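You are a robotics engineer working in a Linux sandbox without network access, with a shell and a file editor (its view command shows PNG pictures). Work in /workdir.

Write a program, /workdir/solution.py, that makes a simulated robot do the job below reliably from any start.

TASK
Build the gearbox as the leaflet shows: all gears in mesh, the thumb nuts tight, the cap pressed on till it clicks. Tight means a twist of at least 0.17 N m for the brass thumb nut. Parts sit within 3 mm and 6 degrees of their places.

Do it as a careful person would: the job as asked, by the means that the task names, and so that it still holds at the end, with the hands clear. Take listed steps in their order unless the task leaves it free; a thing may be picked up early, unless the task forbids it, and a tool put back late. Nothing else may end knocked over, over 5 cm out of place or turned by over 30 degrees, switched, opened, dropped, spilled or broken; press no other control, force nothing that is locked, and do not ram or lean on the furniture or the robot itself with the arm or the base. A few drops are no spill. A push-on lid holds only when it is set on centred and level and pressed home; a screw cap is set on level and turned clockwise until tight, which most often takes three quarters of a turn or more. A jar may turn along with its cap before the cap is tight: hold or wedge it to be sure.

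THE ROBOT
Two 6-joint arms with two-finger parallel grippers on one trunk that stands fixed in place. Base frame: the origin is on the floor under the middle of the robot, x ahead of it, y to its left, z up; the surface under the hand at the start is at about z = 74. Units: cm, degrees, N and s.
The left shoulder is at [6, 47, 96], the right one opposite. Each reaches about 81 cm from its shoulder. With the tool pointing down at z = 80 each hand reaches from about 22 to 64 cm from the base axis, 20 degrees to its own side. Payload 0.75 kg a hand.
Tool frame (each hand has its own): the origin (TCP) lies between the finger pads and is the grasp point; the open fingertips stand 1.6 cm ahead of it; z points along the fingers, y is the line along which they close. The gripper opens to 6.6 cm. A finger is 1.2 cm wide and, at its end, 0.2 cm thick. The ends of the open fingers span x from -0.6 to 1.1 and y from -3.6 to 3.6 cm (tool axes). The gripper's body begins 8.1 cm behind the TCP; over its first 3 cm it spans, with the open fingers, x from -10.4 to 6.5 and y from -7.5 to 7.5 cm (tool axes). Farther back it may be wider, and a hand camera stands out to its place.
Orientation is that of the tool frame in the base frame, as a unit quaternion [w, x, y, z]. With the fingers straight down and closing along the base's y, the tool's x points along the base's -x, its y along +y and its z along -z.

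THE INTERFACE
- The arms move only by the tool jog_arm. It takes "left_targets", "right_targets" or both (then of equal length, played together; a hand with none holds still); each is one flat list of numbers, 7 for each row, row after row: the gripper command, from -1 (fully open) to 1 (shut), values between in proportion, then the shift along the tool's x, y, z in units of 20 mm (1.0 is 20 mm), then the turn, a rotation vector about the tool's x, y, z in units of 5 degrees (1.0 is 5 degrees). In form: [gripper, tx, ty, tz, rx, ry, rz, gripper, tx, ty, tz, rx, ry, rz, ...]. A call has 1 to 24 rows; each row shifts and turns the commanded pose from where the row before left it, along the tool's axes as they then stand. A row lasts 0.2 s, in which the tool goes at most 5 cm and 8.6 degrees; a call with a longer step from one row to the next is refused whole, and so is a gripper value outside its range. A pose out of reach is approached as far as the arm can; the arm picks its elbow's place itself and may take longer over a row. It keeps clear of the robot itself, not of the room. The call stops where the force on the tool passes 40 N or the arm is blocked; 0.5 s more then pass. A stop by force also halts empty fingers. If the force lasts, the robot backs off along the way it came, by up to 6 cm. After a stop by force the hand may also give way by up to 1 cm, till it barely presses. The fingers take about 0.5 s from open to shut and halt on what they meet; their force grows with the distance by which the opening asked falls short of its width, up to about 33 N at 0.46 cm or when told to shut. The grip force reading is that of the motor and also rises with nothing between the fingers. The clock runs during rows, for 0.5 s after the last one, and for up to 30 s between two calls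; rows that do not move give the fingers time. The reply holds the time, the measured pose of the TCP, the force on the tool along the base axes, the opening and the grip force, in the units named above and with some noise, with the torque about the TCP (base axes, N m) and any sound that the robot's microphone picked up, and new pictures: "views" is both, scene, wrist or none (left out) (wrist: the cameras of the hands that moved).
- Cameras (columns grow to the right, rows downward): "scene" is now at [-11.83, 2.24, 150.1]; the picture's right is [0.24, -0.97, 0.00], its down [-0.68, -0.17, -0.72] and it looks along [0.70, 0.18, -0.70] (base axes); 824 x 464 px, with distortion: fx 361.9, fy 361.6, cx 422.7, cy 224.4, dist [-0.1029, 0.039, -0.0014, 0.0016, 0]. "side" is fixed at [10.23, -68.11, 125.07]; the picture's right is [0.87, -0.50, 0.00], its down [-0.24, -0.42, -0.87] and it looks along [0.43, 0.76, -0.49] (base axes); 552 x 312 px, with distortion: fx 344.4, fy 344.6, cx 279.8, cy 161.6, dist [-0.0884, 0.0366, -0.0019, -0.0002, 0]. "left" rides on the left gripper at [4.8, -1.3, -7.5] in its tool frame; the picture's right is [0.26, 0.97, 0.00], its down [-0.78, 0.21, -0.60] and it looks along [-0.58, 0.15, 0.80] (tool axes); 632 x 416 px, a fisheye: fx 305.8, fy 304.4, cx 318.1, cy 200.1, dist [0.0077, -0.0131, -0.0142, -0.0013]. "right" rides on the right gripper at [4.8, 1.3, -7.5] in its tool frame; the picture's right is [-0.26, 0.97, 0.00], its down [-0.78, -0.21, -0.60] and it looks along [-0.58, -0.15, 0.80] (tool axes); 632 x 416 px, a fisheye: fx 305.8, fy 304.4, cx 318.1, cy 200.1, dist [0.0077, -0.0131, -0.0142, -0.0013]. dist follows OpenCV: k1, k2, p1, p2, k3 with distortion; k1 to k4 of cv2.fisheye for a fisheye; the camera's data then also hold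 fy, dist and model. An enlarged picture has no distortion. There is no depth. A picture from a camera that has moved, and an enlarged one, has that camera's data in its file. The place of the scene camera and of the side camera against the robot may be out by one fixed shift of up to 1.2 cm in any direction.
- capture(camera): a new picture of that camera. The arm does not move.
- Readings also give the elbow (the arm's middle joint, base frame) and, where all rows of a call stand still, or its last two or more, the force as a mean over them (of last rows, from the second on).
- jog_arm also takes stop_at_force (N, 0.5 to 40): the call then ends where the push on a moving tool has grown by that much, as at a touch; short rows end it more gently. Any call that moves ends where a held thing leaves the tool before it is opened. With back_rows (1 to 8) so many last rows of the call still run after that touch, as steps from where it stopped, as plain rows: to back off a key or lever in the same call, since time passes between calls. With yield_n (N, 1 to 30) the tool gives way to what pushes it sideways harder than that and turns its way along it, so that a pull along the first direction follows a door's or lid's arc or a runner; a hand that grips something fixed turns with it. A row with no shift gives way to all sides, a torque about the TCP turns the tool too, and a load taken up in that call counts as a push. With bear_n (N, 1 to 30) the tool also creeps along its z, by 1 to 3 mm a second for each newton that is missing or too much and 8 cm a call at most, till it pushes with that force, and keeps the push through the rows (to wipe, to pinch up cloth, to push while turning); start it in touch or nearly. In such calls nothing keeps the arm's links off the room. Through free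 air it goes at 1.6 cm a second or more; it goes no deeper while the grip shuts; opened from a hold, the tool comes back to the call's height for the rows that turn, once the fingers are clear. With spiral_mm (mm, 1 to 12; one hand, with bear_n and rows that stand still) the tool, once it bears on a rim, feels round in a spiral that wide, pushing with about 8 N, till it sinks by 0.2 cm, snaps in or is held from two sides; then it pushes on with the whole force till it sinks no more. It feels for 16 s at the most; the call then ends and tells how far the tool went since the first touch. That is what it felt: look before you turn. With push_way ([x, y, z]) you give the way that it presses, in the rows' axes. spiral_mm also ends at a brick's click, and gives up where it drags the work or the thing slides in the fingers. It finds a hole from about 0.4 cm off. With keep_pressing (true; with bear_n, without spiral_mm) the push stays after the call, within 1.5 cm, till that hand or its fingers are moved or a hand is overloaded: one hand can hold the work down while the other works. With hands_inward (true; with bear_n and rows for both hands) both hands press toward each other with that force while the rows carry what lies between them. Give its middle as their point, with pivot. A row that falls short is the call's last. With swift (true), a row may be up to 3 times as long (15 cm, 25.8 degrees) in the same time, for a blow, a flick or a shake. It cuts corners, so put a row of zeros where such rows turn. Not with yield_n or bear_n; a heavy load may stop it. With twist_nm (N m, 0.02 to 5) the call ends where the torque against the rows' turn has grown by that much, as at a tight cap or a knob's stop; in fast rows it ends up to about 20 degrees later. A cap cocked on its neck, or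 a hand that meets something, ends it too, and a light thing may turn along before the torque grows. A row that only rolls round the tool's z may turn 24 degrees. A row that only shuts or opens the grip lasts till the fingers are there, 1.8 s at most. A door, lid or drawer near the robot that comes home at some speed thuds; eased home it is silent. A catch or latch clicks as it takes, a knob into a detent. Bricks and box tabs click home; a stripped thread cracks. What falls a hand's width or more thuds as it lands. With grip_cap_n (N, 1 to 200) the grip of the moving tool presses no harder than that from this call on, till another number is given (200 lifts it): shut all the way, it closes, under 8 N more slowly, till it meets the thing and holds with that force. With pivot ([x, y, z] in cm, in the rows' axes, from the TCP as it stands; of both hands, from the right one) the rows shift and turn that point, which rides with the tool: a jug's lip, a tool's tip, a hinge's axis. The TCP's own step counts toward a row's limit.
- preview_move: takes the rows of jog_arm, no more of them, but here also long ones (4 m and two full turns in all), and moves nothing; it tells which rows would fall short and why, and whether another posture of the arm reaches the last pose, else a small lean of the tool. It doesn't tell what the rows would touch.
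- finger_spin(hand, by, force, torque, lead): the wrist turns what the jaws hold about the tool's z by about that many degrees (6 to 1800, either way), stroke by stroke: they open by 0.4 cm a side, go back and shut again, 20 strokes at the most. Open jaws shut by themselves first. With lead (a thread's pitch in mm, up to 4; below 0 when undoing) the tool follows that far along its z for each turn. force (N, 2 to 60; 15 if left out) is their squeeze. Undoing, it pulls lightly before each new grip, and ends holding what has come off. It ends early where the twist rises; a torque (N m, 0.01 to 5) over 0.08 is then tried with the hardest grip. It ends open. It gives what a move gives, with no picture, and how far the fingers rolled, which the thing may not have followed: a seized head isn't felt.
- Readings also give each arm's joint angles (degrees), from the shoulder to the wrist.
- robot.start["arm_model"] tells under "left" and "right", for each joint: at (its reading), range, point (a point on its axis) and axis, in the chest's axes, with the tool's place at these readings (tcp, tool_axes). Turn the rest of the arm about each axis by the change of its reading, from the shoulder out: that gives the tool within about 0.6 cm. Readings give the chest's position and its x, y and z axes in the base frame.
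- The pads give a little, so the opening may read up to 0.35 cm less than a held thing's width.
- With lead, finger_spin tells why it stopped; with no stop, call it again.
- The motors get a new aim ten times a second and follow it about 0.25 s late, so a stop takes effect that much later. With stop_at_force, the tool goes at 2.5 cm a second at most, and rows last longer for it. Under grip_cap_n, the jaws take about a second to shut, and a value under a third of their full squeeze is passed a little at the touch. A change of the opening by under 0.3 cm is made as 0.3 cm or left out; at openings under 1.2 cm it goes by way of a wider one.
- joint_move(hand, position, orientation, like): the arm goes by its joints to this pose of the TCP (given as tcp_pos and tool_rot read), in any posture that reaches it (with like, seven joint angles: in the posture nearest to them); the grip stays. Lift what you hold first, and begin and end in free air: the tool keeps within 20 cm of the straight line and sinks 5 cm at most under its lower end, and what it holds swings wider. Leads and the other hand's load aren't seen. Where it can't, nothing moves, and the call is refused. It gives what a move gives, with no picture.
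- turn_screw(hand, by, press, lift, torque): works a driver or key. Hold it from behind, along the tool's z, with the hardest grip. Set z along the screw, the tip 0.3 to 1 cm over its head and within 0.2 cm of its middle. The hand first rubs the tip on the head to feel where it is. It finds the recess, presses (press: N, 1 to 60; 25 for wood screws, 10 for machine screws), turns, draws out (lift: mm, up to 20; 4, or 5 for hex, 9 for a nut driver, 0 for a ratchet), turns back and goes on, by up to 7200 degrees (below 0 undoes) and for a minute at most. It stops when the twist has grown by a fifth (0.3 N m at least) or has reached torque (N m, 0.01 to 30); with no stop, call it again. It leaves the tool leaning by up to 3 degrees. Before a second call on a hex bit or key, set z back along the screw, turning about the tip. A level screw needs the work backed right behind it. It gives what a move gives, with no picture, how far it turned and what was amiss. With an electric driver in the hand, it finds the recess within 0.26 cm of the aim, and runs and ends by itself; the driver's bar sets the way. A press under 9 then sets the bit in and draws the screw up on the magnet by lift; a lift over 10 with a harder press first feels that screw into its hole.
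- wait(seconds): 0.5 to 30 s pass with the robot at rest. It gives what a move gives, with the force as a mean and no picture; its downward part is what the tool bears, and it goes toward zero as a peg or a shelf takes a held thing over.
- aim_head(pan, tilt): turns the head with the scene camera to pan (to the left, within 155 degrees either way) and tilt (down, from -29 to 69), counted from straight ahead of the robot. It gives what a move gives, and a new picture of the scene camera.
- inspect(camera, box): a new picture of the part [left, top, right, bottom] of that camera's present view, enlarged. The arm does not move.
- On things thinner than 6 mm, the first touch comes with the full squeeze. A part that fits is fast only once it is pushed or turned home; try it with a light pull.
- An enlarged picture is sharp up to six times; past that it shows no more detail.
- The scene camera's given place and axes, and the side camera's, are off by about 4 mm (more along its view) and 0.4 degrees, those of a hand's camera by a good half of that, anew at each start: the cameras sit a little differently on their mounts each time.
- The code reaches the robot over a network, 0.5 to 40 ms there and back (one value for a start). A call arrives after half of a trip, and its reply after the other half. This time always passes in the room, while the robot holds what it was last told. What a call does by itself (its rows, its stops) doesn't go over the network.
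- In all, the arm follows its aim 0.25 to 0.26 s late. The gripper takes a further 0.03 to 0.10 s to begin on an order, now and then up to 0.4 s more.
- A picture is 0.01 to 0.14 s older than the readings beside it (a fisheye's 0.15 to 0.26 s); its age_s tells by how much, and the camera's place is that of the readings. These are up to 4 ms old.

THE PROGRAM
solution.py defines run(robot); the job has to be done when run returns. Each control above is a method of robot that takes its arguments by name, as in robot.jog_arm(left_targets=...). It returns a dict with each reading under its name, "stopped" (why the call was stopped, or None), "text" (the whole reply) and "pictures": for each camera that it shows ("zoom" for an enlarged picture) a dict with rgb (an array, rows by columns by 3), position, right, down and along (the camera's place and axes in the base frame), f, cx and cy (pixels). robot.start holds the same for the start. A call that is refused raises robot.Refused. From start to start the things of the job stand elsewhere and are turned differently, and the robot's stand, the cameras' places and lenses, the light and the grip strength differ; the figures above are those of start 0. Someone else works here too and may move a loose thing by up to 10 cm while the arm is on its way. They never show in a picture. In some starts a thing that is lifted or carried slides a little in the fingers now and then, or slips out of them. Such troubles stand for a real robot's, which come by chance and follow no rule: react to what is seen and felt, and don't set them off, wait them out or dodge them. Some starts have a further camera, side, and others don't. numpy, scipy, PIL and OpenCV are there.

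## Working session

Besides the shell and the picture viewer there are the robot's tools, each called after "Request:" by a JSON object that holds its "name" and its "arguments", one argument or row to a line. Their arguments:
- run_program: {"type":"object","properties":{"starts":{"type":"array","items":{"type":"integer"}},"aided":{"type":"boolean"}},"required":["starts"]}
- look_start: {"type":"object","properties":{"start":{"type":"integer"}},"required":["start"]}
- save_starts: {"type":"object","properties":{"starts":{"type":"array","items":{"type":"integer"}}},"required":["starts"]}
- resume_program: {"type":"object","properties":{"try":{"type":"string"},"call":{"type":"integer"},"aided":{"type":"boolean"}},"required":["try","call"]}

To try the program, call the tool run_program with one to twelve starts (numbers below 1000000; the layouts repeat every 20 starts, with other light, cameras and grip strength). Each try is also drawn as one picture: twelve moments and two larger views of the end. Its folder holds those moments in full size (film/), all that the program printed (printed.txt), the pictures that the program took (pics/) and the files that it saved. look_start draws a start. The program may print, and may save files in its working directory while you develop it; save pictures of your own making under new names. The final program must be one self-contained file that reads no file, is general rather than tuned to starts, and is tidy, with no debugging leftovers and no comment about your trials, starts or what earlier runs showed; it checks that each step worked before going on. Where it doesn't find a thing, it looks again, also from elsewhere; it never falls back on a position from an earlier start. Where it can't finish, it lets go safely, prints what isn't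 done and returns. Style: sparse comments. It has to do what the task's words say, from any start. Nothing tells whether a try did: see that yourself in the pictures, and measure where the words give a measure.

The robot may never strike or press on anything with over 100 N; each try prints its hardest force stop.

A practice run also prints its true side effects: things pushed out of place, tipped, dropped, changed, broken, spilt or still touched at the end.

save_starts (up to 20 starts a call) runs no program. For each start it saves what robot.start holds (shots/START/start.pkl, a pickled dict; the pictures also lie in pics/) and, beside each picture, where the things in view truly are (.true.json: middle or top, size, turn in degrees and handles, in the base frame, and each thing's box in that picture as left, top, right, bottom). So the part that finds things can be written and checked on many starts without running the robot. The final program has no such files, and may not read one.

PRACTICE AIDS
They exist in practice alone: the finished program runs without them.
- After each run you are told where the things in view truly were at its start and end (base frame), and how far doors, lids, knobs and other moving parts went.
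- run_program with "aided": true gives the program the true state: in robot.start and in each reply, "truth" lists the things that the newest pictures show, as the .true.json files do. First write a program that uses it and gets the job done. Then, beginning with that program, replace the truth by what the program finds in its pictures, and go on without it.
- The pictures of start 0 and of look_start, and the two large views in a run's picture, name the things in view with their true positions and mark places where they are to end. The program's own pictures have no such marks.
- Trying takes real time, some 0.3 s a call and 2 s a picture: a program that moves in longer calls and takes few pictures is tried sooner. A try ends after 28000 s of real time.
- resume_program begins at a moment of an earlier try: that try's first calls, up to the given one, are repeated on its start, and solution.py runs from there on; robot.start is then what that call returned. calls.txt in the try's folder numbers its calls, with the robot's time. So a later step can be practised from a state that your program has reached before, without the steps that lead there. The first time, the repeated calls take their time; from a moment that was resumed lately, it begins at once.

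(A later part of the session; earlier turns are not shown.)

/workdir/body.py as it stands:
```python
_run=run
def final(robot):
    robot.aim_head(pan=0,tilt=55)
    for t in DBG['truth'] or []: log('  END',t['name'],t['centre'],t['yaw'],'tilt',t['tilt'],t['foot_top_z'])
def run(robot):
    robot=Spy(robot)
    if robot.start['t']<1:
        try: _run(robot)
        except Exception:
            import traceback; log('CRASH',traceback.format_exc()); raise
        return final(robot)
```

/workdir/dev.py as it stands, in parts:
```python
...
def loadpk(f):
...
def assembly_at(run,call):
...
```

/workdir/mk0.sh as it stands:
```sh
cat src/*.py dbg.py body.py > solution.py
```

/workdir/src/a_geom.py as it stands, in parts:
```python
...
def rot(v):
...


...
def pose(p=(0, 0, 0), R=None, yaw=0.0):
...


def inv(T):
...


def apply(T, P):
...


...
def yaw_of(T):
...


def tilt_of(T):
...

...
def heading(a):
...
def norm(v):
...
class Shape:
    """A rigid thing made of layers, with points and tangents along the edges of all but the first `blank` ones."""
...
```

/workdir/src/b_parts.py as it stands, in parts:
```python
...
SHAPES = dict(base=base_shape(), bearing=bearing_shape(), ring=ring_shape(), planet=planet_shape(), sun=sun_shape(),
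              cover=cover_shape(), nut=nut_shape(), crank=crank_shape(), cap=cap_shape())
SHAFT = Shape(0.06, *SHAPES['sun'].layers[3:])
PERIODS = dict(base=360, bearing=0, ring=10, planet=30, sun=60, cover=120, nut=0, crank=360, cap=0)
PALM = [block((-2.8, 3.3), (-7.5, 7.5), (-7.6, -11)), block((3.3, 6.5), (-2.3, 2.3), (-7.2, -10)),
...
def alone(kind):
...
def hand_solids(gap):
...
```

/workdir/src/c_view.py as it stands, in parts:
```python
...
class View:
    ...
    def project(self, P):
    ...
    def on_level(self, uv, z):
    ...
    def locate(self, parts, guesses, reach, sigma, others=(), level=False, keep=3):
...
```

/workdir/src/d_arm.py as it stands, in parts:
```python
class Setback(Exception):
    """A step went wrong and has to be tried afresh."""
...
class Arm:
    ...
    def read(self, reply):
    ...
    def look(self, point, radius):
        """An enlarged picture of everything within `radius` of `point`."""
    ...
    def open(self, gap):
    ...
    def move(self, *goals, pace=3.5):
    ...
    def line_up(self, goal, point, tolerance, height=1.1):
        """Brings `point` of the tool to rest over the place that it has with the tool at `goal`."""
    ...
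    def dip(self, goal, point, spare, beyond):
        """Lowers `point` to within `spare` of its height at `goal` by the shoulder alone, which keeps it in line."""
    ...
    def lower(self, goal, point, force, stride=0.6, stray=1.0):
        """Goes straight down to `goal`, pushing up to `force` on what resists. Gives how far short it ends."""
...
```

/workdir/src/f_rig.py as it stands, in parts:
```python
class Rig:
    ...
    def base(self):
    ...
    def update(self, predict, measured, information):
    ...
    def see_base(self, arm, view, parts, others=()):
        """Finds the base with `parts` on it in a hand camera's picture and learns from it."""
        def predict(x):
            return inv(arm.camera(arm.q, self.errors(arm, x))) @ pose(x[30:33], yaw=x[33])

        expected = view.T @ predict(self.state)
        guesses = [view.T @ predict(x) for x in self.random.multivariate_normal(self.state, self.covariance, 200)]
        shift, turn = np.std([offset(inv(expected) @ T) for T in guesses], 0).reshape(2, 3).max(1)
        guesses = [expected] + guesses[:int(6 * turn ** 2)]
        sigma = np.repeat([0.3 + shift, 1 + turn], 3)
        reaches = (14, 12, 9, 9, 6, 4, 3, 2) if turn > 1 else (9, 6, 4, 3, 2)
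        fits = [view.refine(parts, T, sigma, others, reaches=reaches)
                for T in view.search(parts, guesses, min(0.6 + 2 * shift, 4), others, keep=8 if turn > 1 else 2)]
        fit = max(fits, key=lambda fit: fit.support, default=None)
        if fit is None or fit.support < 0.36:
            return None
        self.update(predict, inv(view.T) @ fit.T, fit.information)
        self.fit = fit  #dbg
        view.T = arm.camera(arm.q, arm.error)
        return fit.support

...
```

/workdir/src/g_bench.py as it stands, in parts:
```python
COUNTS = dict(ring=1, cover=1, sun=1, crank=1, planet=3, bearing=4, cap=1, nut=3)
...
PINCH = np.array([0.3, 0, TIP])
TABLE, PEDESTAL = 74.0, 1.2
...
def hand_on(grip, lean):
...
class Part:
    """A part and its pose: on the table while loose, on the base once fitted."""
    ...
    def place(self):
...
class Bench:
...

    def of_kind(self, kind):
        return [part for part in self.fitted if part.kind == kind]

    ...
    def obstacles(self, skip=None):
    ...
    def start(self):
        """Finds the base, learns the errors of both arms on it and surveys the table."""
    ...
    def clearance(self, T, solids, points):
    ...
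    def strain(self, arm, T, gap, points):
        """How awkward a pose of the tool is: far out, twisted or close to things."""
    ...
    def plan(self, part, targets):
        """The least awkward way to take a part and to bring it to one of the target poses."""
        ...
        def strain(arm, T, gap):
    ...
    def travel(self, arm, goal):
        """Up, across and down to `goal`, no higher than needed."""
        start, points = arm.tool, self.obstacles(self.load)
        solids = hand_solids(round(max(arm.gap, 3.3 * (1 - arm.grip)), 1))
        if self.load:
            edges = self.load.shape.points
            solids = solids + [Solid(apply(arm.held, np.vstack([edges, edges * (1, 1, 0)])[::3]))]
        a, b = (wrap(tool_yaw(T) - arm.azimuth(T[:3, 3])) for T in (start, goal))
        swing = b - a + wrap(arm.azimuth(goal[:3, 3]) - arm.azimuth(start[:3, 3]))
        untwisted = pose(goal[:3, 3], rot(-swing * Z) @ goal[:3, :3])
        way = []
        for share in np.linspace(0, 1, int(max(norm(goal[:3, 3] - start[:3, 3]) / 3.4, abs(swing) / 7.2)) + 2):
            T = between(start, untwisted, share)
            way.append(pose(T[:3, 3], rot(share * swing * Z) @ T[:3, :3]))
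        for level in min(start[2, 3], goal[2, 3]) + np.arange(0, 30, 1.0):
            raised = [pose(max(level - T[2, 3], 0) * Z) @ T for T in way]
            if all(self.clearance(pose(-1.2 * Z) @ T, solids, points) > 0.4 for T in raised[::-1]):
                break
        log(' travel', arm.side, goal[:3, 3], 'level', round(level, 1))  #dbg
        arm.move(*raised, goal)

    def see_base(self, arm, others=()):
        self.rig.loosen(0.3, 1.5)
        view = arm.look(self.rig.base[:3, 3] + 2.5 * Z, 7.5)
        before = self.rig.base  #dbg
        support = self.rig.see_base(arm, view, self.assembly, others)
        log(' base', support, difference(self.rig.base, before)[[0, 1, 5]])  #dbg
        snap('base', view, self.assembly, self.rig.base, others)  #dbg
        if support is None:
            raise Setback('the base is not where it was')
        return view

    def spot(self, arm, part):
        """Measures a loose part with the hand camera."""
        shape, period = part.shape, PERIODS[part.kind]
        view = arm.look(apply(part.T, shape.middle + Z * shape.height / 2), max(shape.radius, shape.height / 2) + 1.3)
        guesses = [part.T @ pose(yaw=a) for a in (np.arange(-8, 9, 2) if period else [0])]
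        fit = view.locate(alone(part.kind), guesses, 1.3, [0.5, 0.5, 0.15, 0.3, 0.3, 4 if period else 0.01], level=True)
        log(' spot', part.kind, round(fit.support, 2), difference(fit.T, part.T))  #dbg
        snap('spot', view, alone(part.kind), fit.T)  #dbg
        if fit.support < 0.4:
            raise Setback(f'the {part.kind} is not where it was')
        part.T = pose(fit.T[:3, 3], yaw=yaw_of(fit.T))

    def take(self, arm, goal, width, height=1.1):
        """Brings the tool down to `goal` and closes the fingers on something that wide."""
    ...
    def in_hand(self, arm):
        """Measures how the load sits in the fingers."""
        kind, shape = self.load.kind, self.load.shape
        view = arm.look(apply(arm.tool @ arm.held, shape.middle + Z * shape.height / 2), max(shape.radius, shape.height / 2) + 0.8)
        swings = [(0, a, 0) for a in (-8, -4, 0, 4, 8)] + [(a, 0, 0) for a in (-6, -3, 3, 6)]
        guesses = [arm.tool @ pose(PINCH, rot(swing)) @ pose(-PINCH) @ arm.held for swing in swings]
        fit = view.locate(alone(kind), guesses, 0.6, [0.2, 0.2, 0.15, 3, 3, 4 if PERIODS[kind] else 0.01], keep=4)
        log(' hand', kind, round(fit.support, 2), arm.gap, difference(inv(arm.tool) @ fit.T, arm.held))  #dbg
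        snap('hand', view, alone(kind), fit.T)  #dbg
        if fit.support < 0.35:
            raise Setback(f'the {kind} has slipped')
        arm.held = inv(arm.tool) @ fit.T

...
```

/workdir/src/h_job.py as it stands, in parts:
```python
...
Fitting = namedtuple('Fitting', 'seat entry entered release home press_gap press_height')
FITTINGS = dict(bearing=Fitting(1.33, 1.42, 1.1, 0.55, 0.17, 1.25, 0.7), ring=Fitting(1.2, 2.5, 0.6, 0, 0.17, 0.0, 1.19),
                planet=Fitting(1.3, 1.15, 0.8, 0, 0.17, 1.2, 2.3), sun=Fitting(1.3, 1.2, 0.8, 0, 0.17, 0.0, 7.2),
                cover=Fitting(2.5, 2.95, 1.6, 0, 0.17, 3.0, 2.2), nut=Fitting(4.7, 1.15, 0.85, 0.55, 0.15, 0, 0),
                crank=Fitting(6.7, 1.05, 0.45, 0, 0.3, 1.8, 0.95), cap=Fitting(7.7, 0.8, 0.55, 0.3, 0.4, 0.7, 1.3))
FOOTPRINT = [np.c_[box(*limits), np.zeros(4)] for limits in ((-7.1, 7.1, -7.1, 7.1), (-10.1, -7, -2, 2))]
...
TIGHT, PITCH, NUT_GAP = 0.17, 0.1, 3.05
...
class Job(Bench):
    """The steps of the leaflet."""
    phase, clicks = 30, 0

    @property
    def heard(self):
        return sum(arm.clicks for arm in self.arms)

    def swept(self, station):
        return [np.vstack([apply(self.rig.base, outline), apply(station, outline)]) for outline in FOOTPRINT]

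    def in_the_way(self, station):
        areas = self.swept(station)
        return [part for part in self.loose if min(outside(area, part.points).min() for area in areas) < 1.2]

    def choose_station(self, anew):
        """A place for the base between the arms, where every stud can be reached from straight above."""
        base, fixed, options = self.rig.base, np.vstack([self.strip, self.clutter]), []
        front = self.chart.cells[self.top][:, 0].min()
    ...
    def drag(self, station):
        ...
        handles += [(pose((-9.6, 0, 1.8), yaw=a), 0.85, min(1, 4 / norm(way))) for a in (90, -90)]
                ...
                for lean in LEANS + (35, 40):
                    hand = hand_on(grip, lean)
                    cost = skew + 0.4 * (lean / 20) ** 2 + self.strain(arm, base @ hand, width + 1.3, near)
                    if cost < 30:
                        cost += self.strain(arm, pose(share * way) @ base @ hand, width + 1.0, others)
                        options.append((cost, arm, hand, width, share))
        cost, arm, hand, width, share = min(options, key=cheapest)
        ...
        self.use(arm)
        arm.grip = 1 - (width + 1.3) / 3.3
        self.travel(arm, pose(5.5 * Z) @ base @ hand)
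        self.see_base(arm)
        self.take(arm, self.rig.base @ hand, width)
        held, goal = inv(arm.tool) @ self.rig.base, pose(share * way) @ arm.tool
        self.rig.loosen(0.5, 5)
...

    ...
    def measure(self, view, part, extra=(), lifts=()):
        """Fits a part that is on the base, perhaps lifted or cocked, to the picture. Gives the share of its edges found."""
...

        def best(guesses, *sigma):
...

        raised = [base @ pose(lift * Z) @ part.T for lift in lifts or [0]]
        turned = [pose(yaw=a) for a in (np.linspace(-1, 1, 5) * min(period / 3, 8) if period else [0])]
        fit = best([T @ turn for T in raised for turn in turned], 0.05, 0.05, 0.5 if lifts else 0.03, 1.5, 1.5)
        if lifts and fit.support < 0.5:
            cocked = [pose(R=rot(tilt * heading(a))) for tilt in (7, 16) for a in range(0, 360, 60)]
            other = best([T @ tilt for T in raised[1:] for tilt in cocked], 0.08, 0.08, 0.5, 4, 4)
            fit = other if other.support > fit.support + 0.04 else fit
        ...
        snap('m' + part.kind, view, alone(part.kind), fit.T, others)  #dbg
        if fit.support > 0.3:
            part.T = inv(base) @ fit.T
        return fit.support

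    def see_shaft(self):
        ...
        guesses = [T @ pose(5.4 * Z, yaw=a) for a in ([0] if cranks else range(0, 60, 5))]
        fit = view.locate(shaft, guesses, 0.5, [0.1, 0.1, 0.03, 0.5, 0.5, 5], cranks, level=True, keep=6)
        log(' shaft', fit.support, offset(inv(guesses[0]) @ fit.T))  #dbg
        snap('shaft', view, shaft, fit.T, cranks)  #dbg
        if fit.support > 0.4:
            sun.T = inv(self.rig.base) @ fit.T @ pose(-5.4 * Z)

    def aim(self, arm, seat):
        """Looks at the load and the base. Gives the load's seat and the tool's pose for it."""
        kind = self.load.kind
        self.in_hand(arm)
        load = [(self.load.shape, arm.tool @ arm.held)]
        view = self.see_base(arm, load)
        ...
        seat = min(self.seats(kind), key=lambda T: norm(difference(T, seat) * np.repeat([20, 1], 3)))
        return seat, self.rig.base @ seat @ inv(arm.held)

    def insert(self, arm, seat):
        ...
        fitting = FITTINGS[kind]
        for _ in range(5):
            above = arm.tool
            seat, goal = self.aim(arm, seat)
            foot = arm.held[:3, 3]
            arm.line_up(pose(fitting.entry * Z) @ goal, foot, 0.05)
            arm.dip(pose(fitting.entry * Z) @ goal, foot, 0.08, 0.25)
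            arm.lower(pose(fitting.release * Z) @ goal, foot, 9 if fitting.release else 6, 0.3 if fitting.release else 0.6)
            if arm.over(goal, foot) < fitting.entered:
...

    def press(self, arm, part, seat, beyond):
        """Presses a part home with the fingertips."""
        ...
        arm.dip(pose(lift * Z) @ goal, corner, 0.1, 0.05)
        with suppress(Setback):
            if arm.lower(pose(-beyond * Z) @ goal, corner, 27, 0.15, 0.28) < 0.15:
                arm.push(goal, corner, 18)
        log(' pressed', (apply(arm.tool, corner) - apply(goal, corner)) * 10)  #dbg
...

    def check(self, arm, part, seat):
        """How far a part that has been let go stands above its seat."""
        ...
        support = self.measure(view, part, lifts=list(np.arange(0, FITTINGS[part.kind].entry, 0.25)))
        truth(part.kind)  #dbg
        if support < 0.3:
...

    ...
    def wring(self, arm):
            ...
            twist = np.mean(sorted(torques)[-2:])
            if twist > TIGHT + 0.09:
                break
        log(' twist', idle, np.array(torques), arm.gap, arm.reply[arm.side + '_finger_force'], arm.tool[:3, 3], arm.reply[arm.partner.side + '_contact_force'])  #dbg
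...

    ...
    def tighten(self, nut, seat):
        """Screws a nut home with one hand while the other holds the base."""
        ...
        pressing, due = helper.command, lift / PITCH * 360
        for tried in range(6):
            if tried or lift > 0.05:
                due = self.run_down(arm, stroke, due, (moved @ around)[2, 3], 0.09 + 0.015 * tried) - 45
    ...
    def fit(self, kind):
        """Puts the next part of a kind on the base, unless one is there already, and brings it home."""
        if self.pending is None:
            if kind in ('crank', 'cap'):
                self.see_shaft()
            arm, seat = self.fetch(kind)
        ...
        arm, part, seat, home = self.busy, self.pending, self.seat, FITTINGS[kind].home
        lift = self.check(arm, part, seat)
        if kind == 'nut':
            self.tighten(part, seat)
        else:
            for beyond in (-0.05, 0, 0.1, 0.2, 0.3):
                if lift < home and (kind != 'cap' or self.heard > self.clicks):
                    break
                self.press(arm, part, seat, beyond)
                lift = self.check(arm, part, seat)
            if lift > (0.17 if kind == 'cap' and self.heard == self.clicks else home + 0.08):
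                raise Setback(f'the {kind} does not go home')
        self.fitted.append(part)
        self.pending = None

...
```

```bash
cd /workdir && python - <<'EOF'
def sub(p,*pairs):
    s=open(p).read()
    for a,b in pairs:
        assert s.count(a)==1,(p,a,s.count(a))
        s=s.replace(a,b)
    open(p,'w').write(s)
sub('src/b_parts.py',("PERIODS = dict(","""LANDMARKS = dict(SHAPES, **{kind: Shape(SHAPES[kind].step, *SHAPES[kind].layers, blank=blank)
                            for kind, blank in dict(ring=2, planet=3, sun=7, nut=1, crank=5, cap=2).items()})
PERIODS = dict("""))
sub('src/f_rig.py',("fit.support < 0.36","fit.support < 0.29"))
sub('src/g_bench.py',
("""    def of_kind(self, kind):
""","""    @property
    def landmarks(self):
        \"\"\"The assembly, with only those edges that keep their places on the base.\"\"\"
        return alone('base') + [(LANDMARKS[part.kind], part.T) for part in self.fitted]

    def of_kind(self, kind):
"""),
("self.rig.see_base(arm, view, self.assembly, others)","self.rig.see_base(arm, view, self.landmarks, others)"),
("snap('base', view, self.assembly,","snap('base', view, self.landmarks,"),
("""        way = []
        for share in np.linspace(0, 1, int(max(norm(goal[:3, 3] - start[:3, 3]) / 3.4, abs(swing) / 7.2)) + 2):
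""","""        way = []
        for share in np.linspace(0, 1, 4 * int(max(norm(goal[:3, 3] - start[:3, 3]) / 3.4, abs(swing) / 7.2)) + 5):
"""),
("self.clearance(pose(-1.2 * Z) @ T, solids, points) > 0.4 for","self.clearance(pose(-1.4 * Z) @ T, solids, points) > 0.9 for"),
("arm.move(*raised, goal)","arm.move(raised[0], *raised[::4], goal)"),
("""        view = arm.look(apply(part.T, shape.middle + Z * shape.height / 2), max(shape.radius, shape.height / 2) + 1.3)
        guesses = [part.T @ pose(yaw=a) for a in (np.arange(-8, 9, 2) if period else [0])]
        fit = view.locate(alone(part.kind), guesses, 1.3, [0.5, 0.5, 0.15, 0.3, 0.3, 4 if period else 0.01], level=True)
""","""        view = arm.look(apply(part.T, shape.middle + Z * shape.height / 2), max(shape.radius, shape.height / 2) + 1.6)
        guesses = [part.T @ pose(yaw=a) for a in (np.arange(-12, 13, 2) if period else [0])]
        if part.kind == 'bearing':
            head = self.chart.view
            guesses = [pose(head.on_level(head.project(part.place), self.table + foot)) for foot in (0, PEDESTAL)]
        fit = view.locate(alone(part.kind), guesses, 1.5, [0.5, 0.5, 0.15, 0.3, 0.3, 4 if period else 0.01], level=True, keep=4)
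"""),
("""        arm.grip = 1 - (width + 1.3) / 3.3
        self.travel(arm, pose(4.5 * Z) @ part.T @ plan.hand)
        self.spot(arm, part)
        self.take(arm, part.T @ plan.hand, width)
""","""        roomy = self.clearance(part.T @ plan.hand, hand_solids(round(width + 2.2, 1)), self.obstacles(part)) > 0.6
        arm.grip = 1 - (width + (2.2 if roomy else 1.3)) / 3.3
        self.travel(arm, pose(4.5 * Z) @ part.T @ plan.hand)
        self.spot(arm, part)
        self.take(arm, part.T @ plan.hand, width, np.clip(part.shape.layers[0].z1 + 0.5, 1.2, 1.9))
"""),
("""        fit = view.locate(alone(kind), guesses, 0.6, [0.2, 0.2, 0.15, 3, 3, 4 if PERIODS[kind] else 0.01], keep=4)
""","""        guesses += [arm.tool @ arm.held @ pose(yaw=a) for a in (-12, -8, -4, 4, 8, 12) if PERIODS[kind]]
        sigma = [0.2, 0.2, 0.15, 3, 3, 4 if PERIODS[kind] else 0.01]
        fit = view.locate(alone(kind), guesses, 0.6, sigma, keep=5)
        if fit.support < 0.47:
            swings = self.rig.random.normal(size=(300, 3)) * (4, 14, 6)
            guesses = [arm.tool @ pose(PINCH, rot(swing)) @ pose(-PINCH) @ arm.held for swing in swings]
            other = view.locate(alone(kind), guesses, 1.2, np.multiply(sigma, 2), keep=15)
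            fit = other if other.support > fit.support + 0.04 else fit
"""),
("""        self.in_hand(arm)
        arm.lower(""","""        with suppress(Setback):
            self.in_hand(arm)
        arm.lower("""),
)
sub('src/h_job.py',
("planet=Fitting(1.3, 1.15, 0.8, 0, 0.17, 1.2, 2.3), sun=Fitting(1.3, 1.2, 0.8, 0, 0.17, 0.0, 7.2)","planet=Fitting(1.3, 1.15, 0.8, 0, 0.23, 1.2, 2.3), sun=Fitting(1.3, 1.2, 0.8, 0, 0.23, 0.0, 7.2)"),
("""                    hand = hand_on(grip, lean)
""","""                    hand = hand_on(grip @ pose(lean / 60 * X), lean)
"""),
("options.append((cost, arm, hand, width, share))","options.append((cost, arm, hand, width, min(share, 7 / norm(way)) if lean > 14 else share))"),
("""        raised = [base @ pose(lift * Z) @ part.T for lift in lifts or [0]]
""","""        raised = [base @ pose(lift * Z) @ part.T for lift in lifts or [0]]
        sways = [0.24 * heading(a) for a in range(0, 360, 60) if part.kind in ('crank', 'cap')]
"""),
("""        fit = best([T @ turn for T in raised for turn in turned], 0.05, 0.05, 0.5 if lifts else 0.03, 1.5, 1.5)
""","""        guesses = [T @ turn for T in raised for turn in turned] + [T @ pose(sway) for T in raised for sway in sways]
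        play = 0.1 if sways else 0.05
        fit = best(guesses, play, play, 0.5 if lifts else 0.03, 30 * play, 30 * play)
"""),
("""for tilt in (7, 16) for a in range(0, 360, 60)]
            other = best([T @ tilt for T in raised[1:] for tilt in cocked]""","""for tilt in (3.5, 8, 16) for a in range(0, 360, 60)]
            other = best([T @ tilt for T in raised for tilt in cocked]"""),
("""        fit = view.locate(shaft, guesses, 0.5, [0.1, 0.1, 0.03, 0.5, 0.5, 5], cranks, level=True, keep=6)
""","""        fit = view.locate(shaft, guesses, 0.7, [0.1, 0.1, 0.03, 1, 1, 5], cranks, level=True, keep=6)
"""),
("""        if fit.support > 0.4:
            sun.T = inv(self.rig.base) @ fit.T @ pose(-5.4 * Z)
""","""        if fit.support > 0.3:
            top = inv(self.rig.base) @ fit.T
            sun.T = pose(np.r_[apply(top, Z)[:2], FITTINGS['sun'].seat], yaw=yaw_of(top))
"""),
("""        for _ in range(5):
            above = arm.tool
            seat, goal = self.aim(arm, seat)
            foot = arm.held[:3, 3]
            arm.line_up(pose(fitting.entry * Z) @ goal, foot, 0.05)
            arm.dip(pose(fitting.entry * Z) @ goal, foot, 0.08, 0.25)
""","""        for tried in range(5):
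            above = arm.tool
            seat, goal = self.aim(arm, seat)
            foot, entry = arm.held[:3, 3], fitting.entry * Z
            if kind == 'cover' and tried % 2 == 0:
                entry = entry + self.rig.base[:3, :2] @ self.of_kind('sun')[0].place[:2] * 0.7
            arm.line_up(pose(entry) @ goal, foot, 0.05)
            arm.dip(pose(entry) @ goal, foot, 0.08, 0.25)
"""),
("""        return seat, self.rig.base @ seat @ inv(arm.held)
""","""        goal = self.rig.base @ seat @ inv(arm.held)
        if tilt_of(inv(arm.tool) @ goal) > 12 and self.strain(arm, goal, arm.gap + 0.7, self.obstacles()) > 12:
            raise Setback(f'the {kind} has turned in the fingers')
        return seat, goal
"""),
("""            if twist > TIGHT + 0.09:
""","""            if twist > TIGHT + 0.08 or twist > max(TIGHT + 0.04, torques[-1] + 0.08):
"""),
("""        if self.pending is None:
            if kind in ('crank', 'cap'):
""","""        if sum(part.kind == kind for part in self.loose + self.fitted) == COUNTS[kind]:
            self.pending = None
        if self.pending is None:
            if kind in ('cover', 'crank', 'cap'):
"""),
("""        lift = self.check(arm, part, seat)
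        if kind == 'nut':
            self.tighten(part, seat)
        else:
            for beyond in (-0.05, 0, 0.1, 0.2, 0.3):
                if lift < home and (kind != 'cap' or self.heard > self.clicks):
                    break
                self.press(arm, part, seat, beyond)
                lift = self.check(arm, part, seat)
            if lift > (0.17 if kind == 'cap' and self.heard == self.clicks else home + 0.08):
                raise Setback(f'the {kind} does not go home')
        self.fitted""","""        lift = self.check(arm, part, seat)
        if kind == 'nut':
            self.tighten(part, seat)
        else:
            for beyond in (-0.05, 0, 0.1, 0.2, 0.3):
                if self.heard > self.clicks if kind == 'cap' else lift < home:
                    break
                self.press(arm, part, seat, beyond)
                lift = self.check(arm, part, seat)
            if lift > home + 0.08 and not (kind == 'cap' and self.heard > self.clicks):
                raise Setback(f'the {kind} does not go home')
        self.fitted"""),
("cap=Fitting(7.7, 0.8, 0.55, 0.3, 0.4, 0.7, 1.3)","cap=Fitting(7.7, 0.8, 0.55, 0.3, 0.05, 0.7, 1.3)"),
("for tried in range(6):\n            try:","for tried in range(8):\n            try:"),
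)
EOF
cat > t23.py <<'EOF'
from dev import *
class J(Job):
    def __init__(s): pass
import types
def log(*a): print(*a)
def snap(*a): pass
globals().update(log=log,snap=snap); import dev; dev.log=log; dev.snap=snap
for s,call,kind in [(126,975,'crank'),(126,956,'crank'),(121,1008,'crank'),(126,1007,'cap'),(126,1035,'cap'),(126,1049,'cap'),(121,1064,'cap'),(121,1046,'cap'),(122,590,'sun'),(122,607,'sun'),(122,624,'sun'),(122,633,'sun')]:
    run='runs/038_start%d'%s; v,T=loadpk(run+'/s/%04d_m%s.pk'%(call,kind)); _,B=loadpk(run+'/s/%04d_base.pk'%call)
    A,K=assembly_at(run,call); j=J(); j.rig=types.SimpleNamespace(base=B); j.fitted=[Part(k,S) for k,(_,S) in zip(K,A[1:])]
    rel=inv(B)@T; xy=apply(j.of_kind('sun')[0].T,6.5*Z)[:2] if kind!='sun' else (0,0)
    part=Part(kind,pose(np.r_[xy,FITTINGS[kind].seat],yaw=yaw_of(rel))); t=time.time()
    j.measure(v,part,lifts=list(np.arange(0,FITTINGS[kind].entry,.25))); print('    ',s,call,part.place,round(time.time()-t,1))
EOF
python t23.py
```

```text
 measure crank 0.5663729221905616 [ 0.25  0.05  0.07 -0.13  3.25  1.2 ]
     126 975 [-0.23 -0.05  6.77] 0.8
 measure crank 0.5598060400812302 [ 0.22 -0.01  0.12 -0.24  4.47  0.32]
     126 956 [-0.19  0.01  6.82] 0.8
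 measure crank 0.6044285041555464 [-0.14 -0.04  0.2   0.57  4.89  0.16]
     121 1008 [ 0.02 -0.02  6.9 ] 0.8
 measure cap 0.7558511582041341 [-0.2   0.2   0.05 -0.9  -2.49  0.01]
     126 1007 [-0.25 -0.05  7.75] 0.4
 measure cap 0.8287153091617946 [-0.2   0.27 -0.04 -2.04 -2.15  0.  ]
     126 1035 [-0.3  -0.02  7.66] 0.4
 measure cap 0.7299584038851823 [-0.21  0.26  0.01 -1.76 -2.14  0.01]
     126 1049 [-0.3  -0.02  7.71] 0.3
 measure cap 0.786363183494377 [ 0.07 -0.19 -0.06  0.28 -0.11 -0.  ]
     121 1064 [0.17 0.19 7.64] 0.4
 measure cap 0.7611481297465402 [ 0.04 -0.03  0.16  1.02  0.2  -0.  ]
     121 1046 [0.06 0.07 7.86] 0.4
 measure sun 0.5973240932290269 [-0.02  0.03  0.19  4.17 -0.75  0.48]
     122 590 [-0.04 -0.02  1.49] 2.7
 measure sun 0.5593949460488664 [-0.02  0.02  0.1   2.94 -0.72  0.02]
     122 607 [-0.02 -0.02  1.4 ] 2.7
 measure sun 0.5554046044607024 [-0.02  0.01  0.19  1.86 -0.27  0.2 ]
     122 624 [-0.01 -0.02  1.49] 0.6
 measure sun 0.587849561685338 [-0.02  0.01  0.15  0.45  0.01  0.02]
     122 633 [-0.01 -0.02  1.45] 0.6
```

```bash
cd /workdir && sed -i "s/        truth(part.kind)  #dbg/        truth(part.kind); log(' place', part.kind, part.place, tilt_of(part.T))  #dbg/" src/h_job.py && sh mk0.sh && python -m pyflakes solution.py 2>/dev/null | head; python -c "exec(open('solution.py').read())"
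```

```text
(no output)
```

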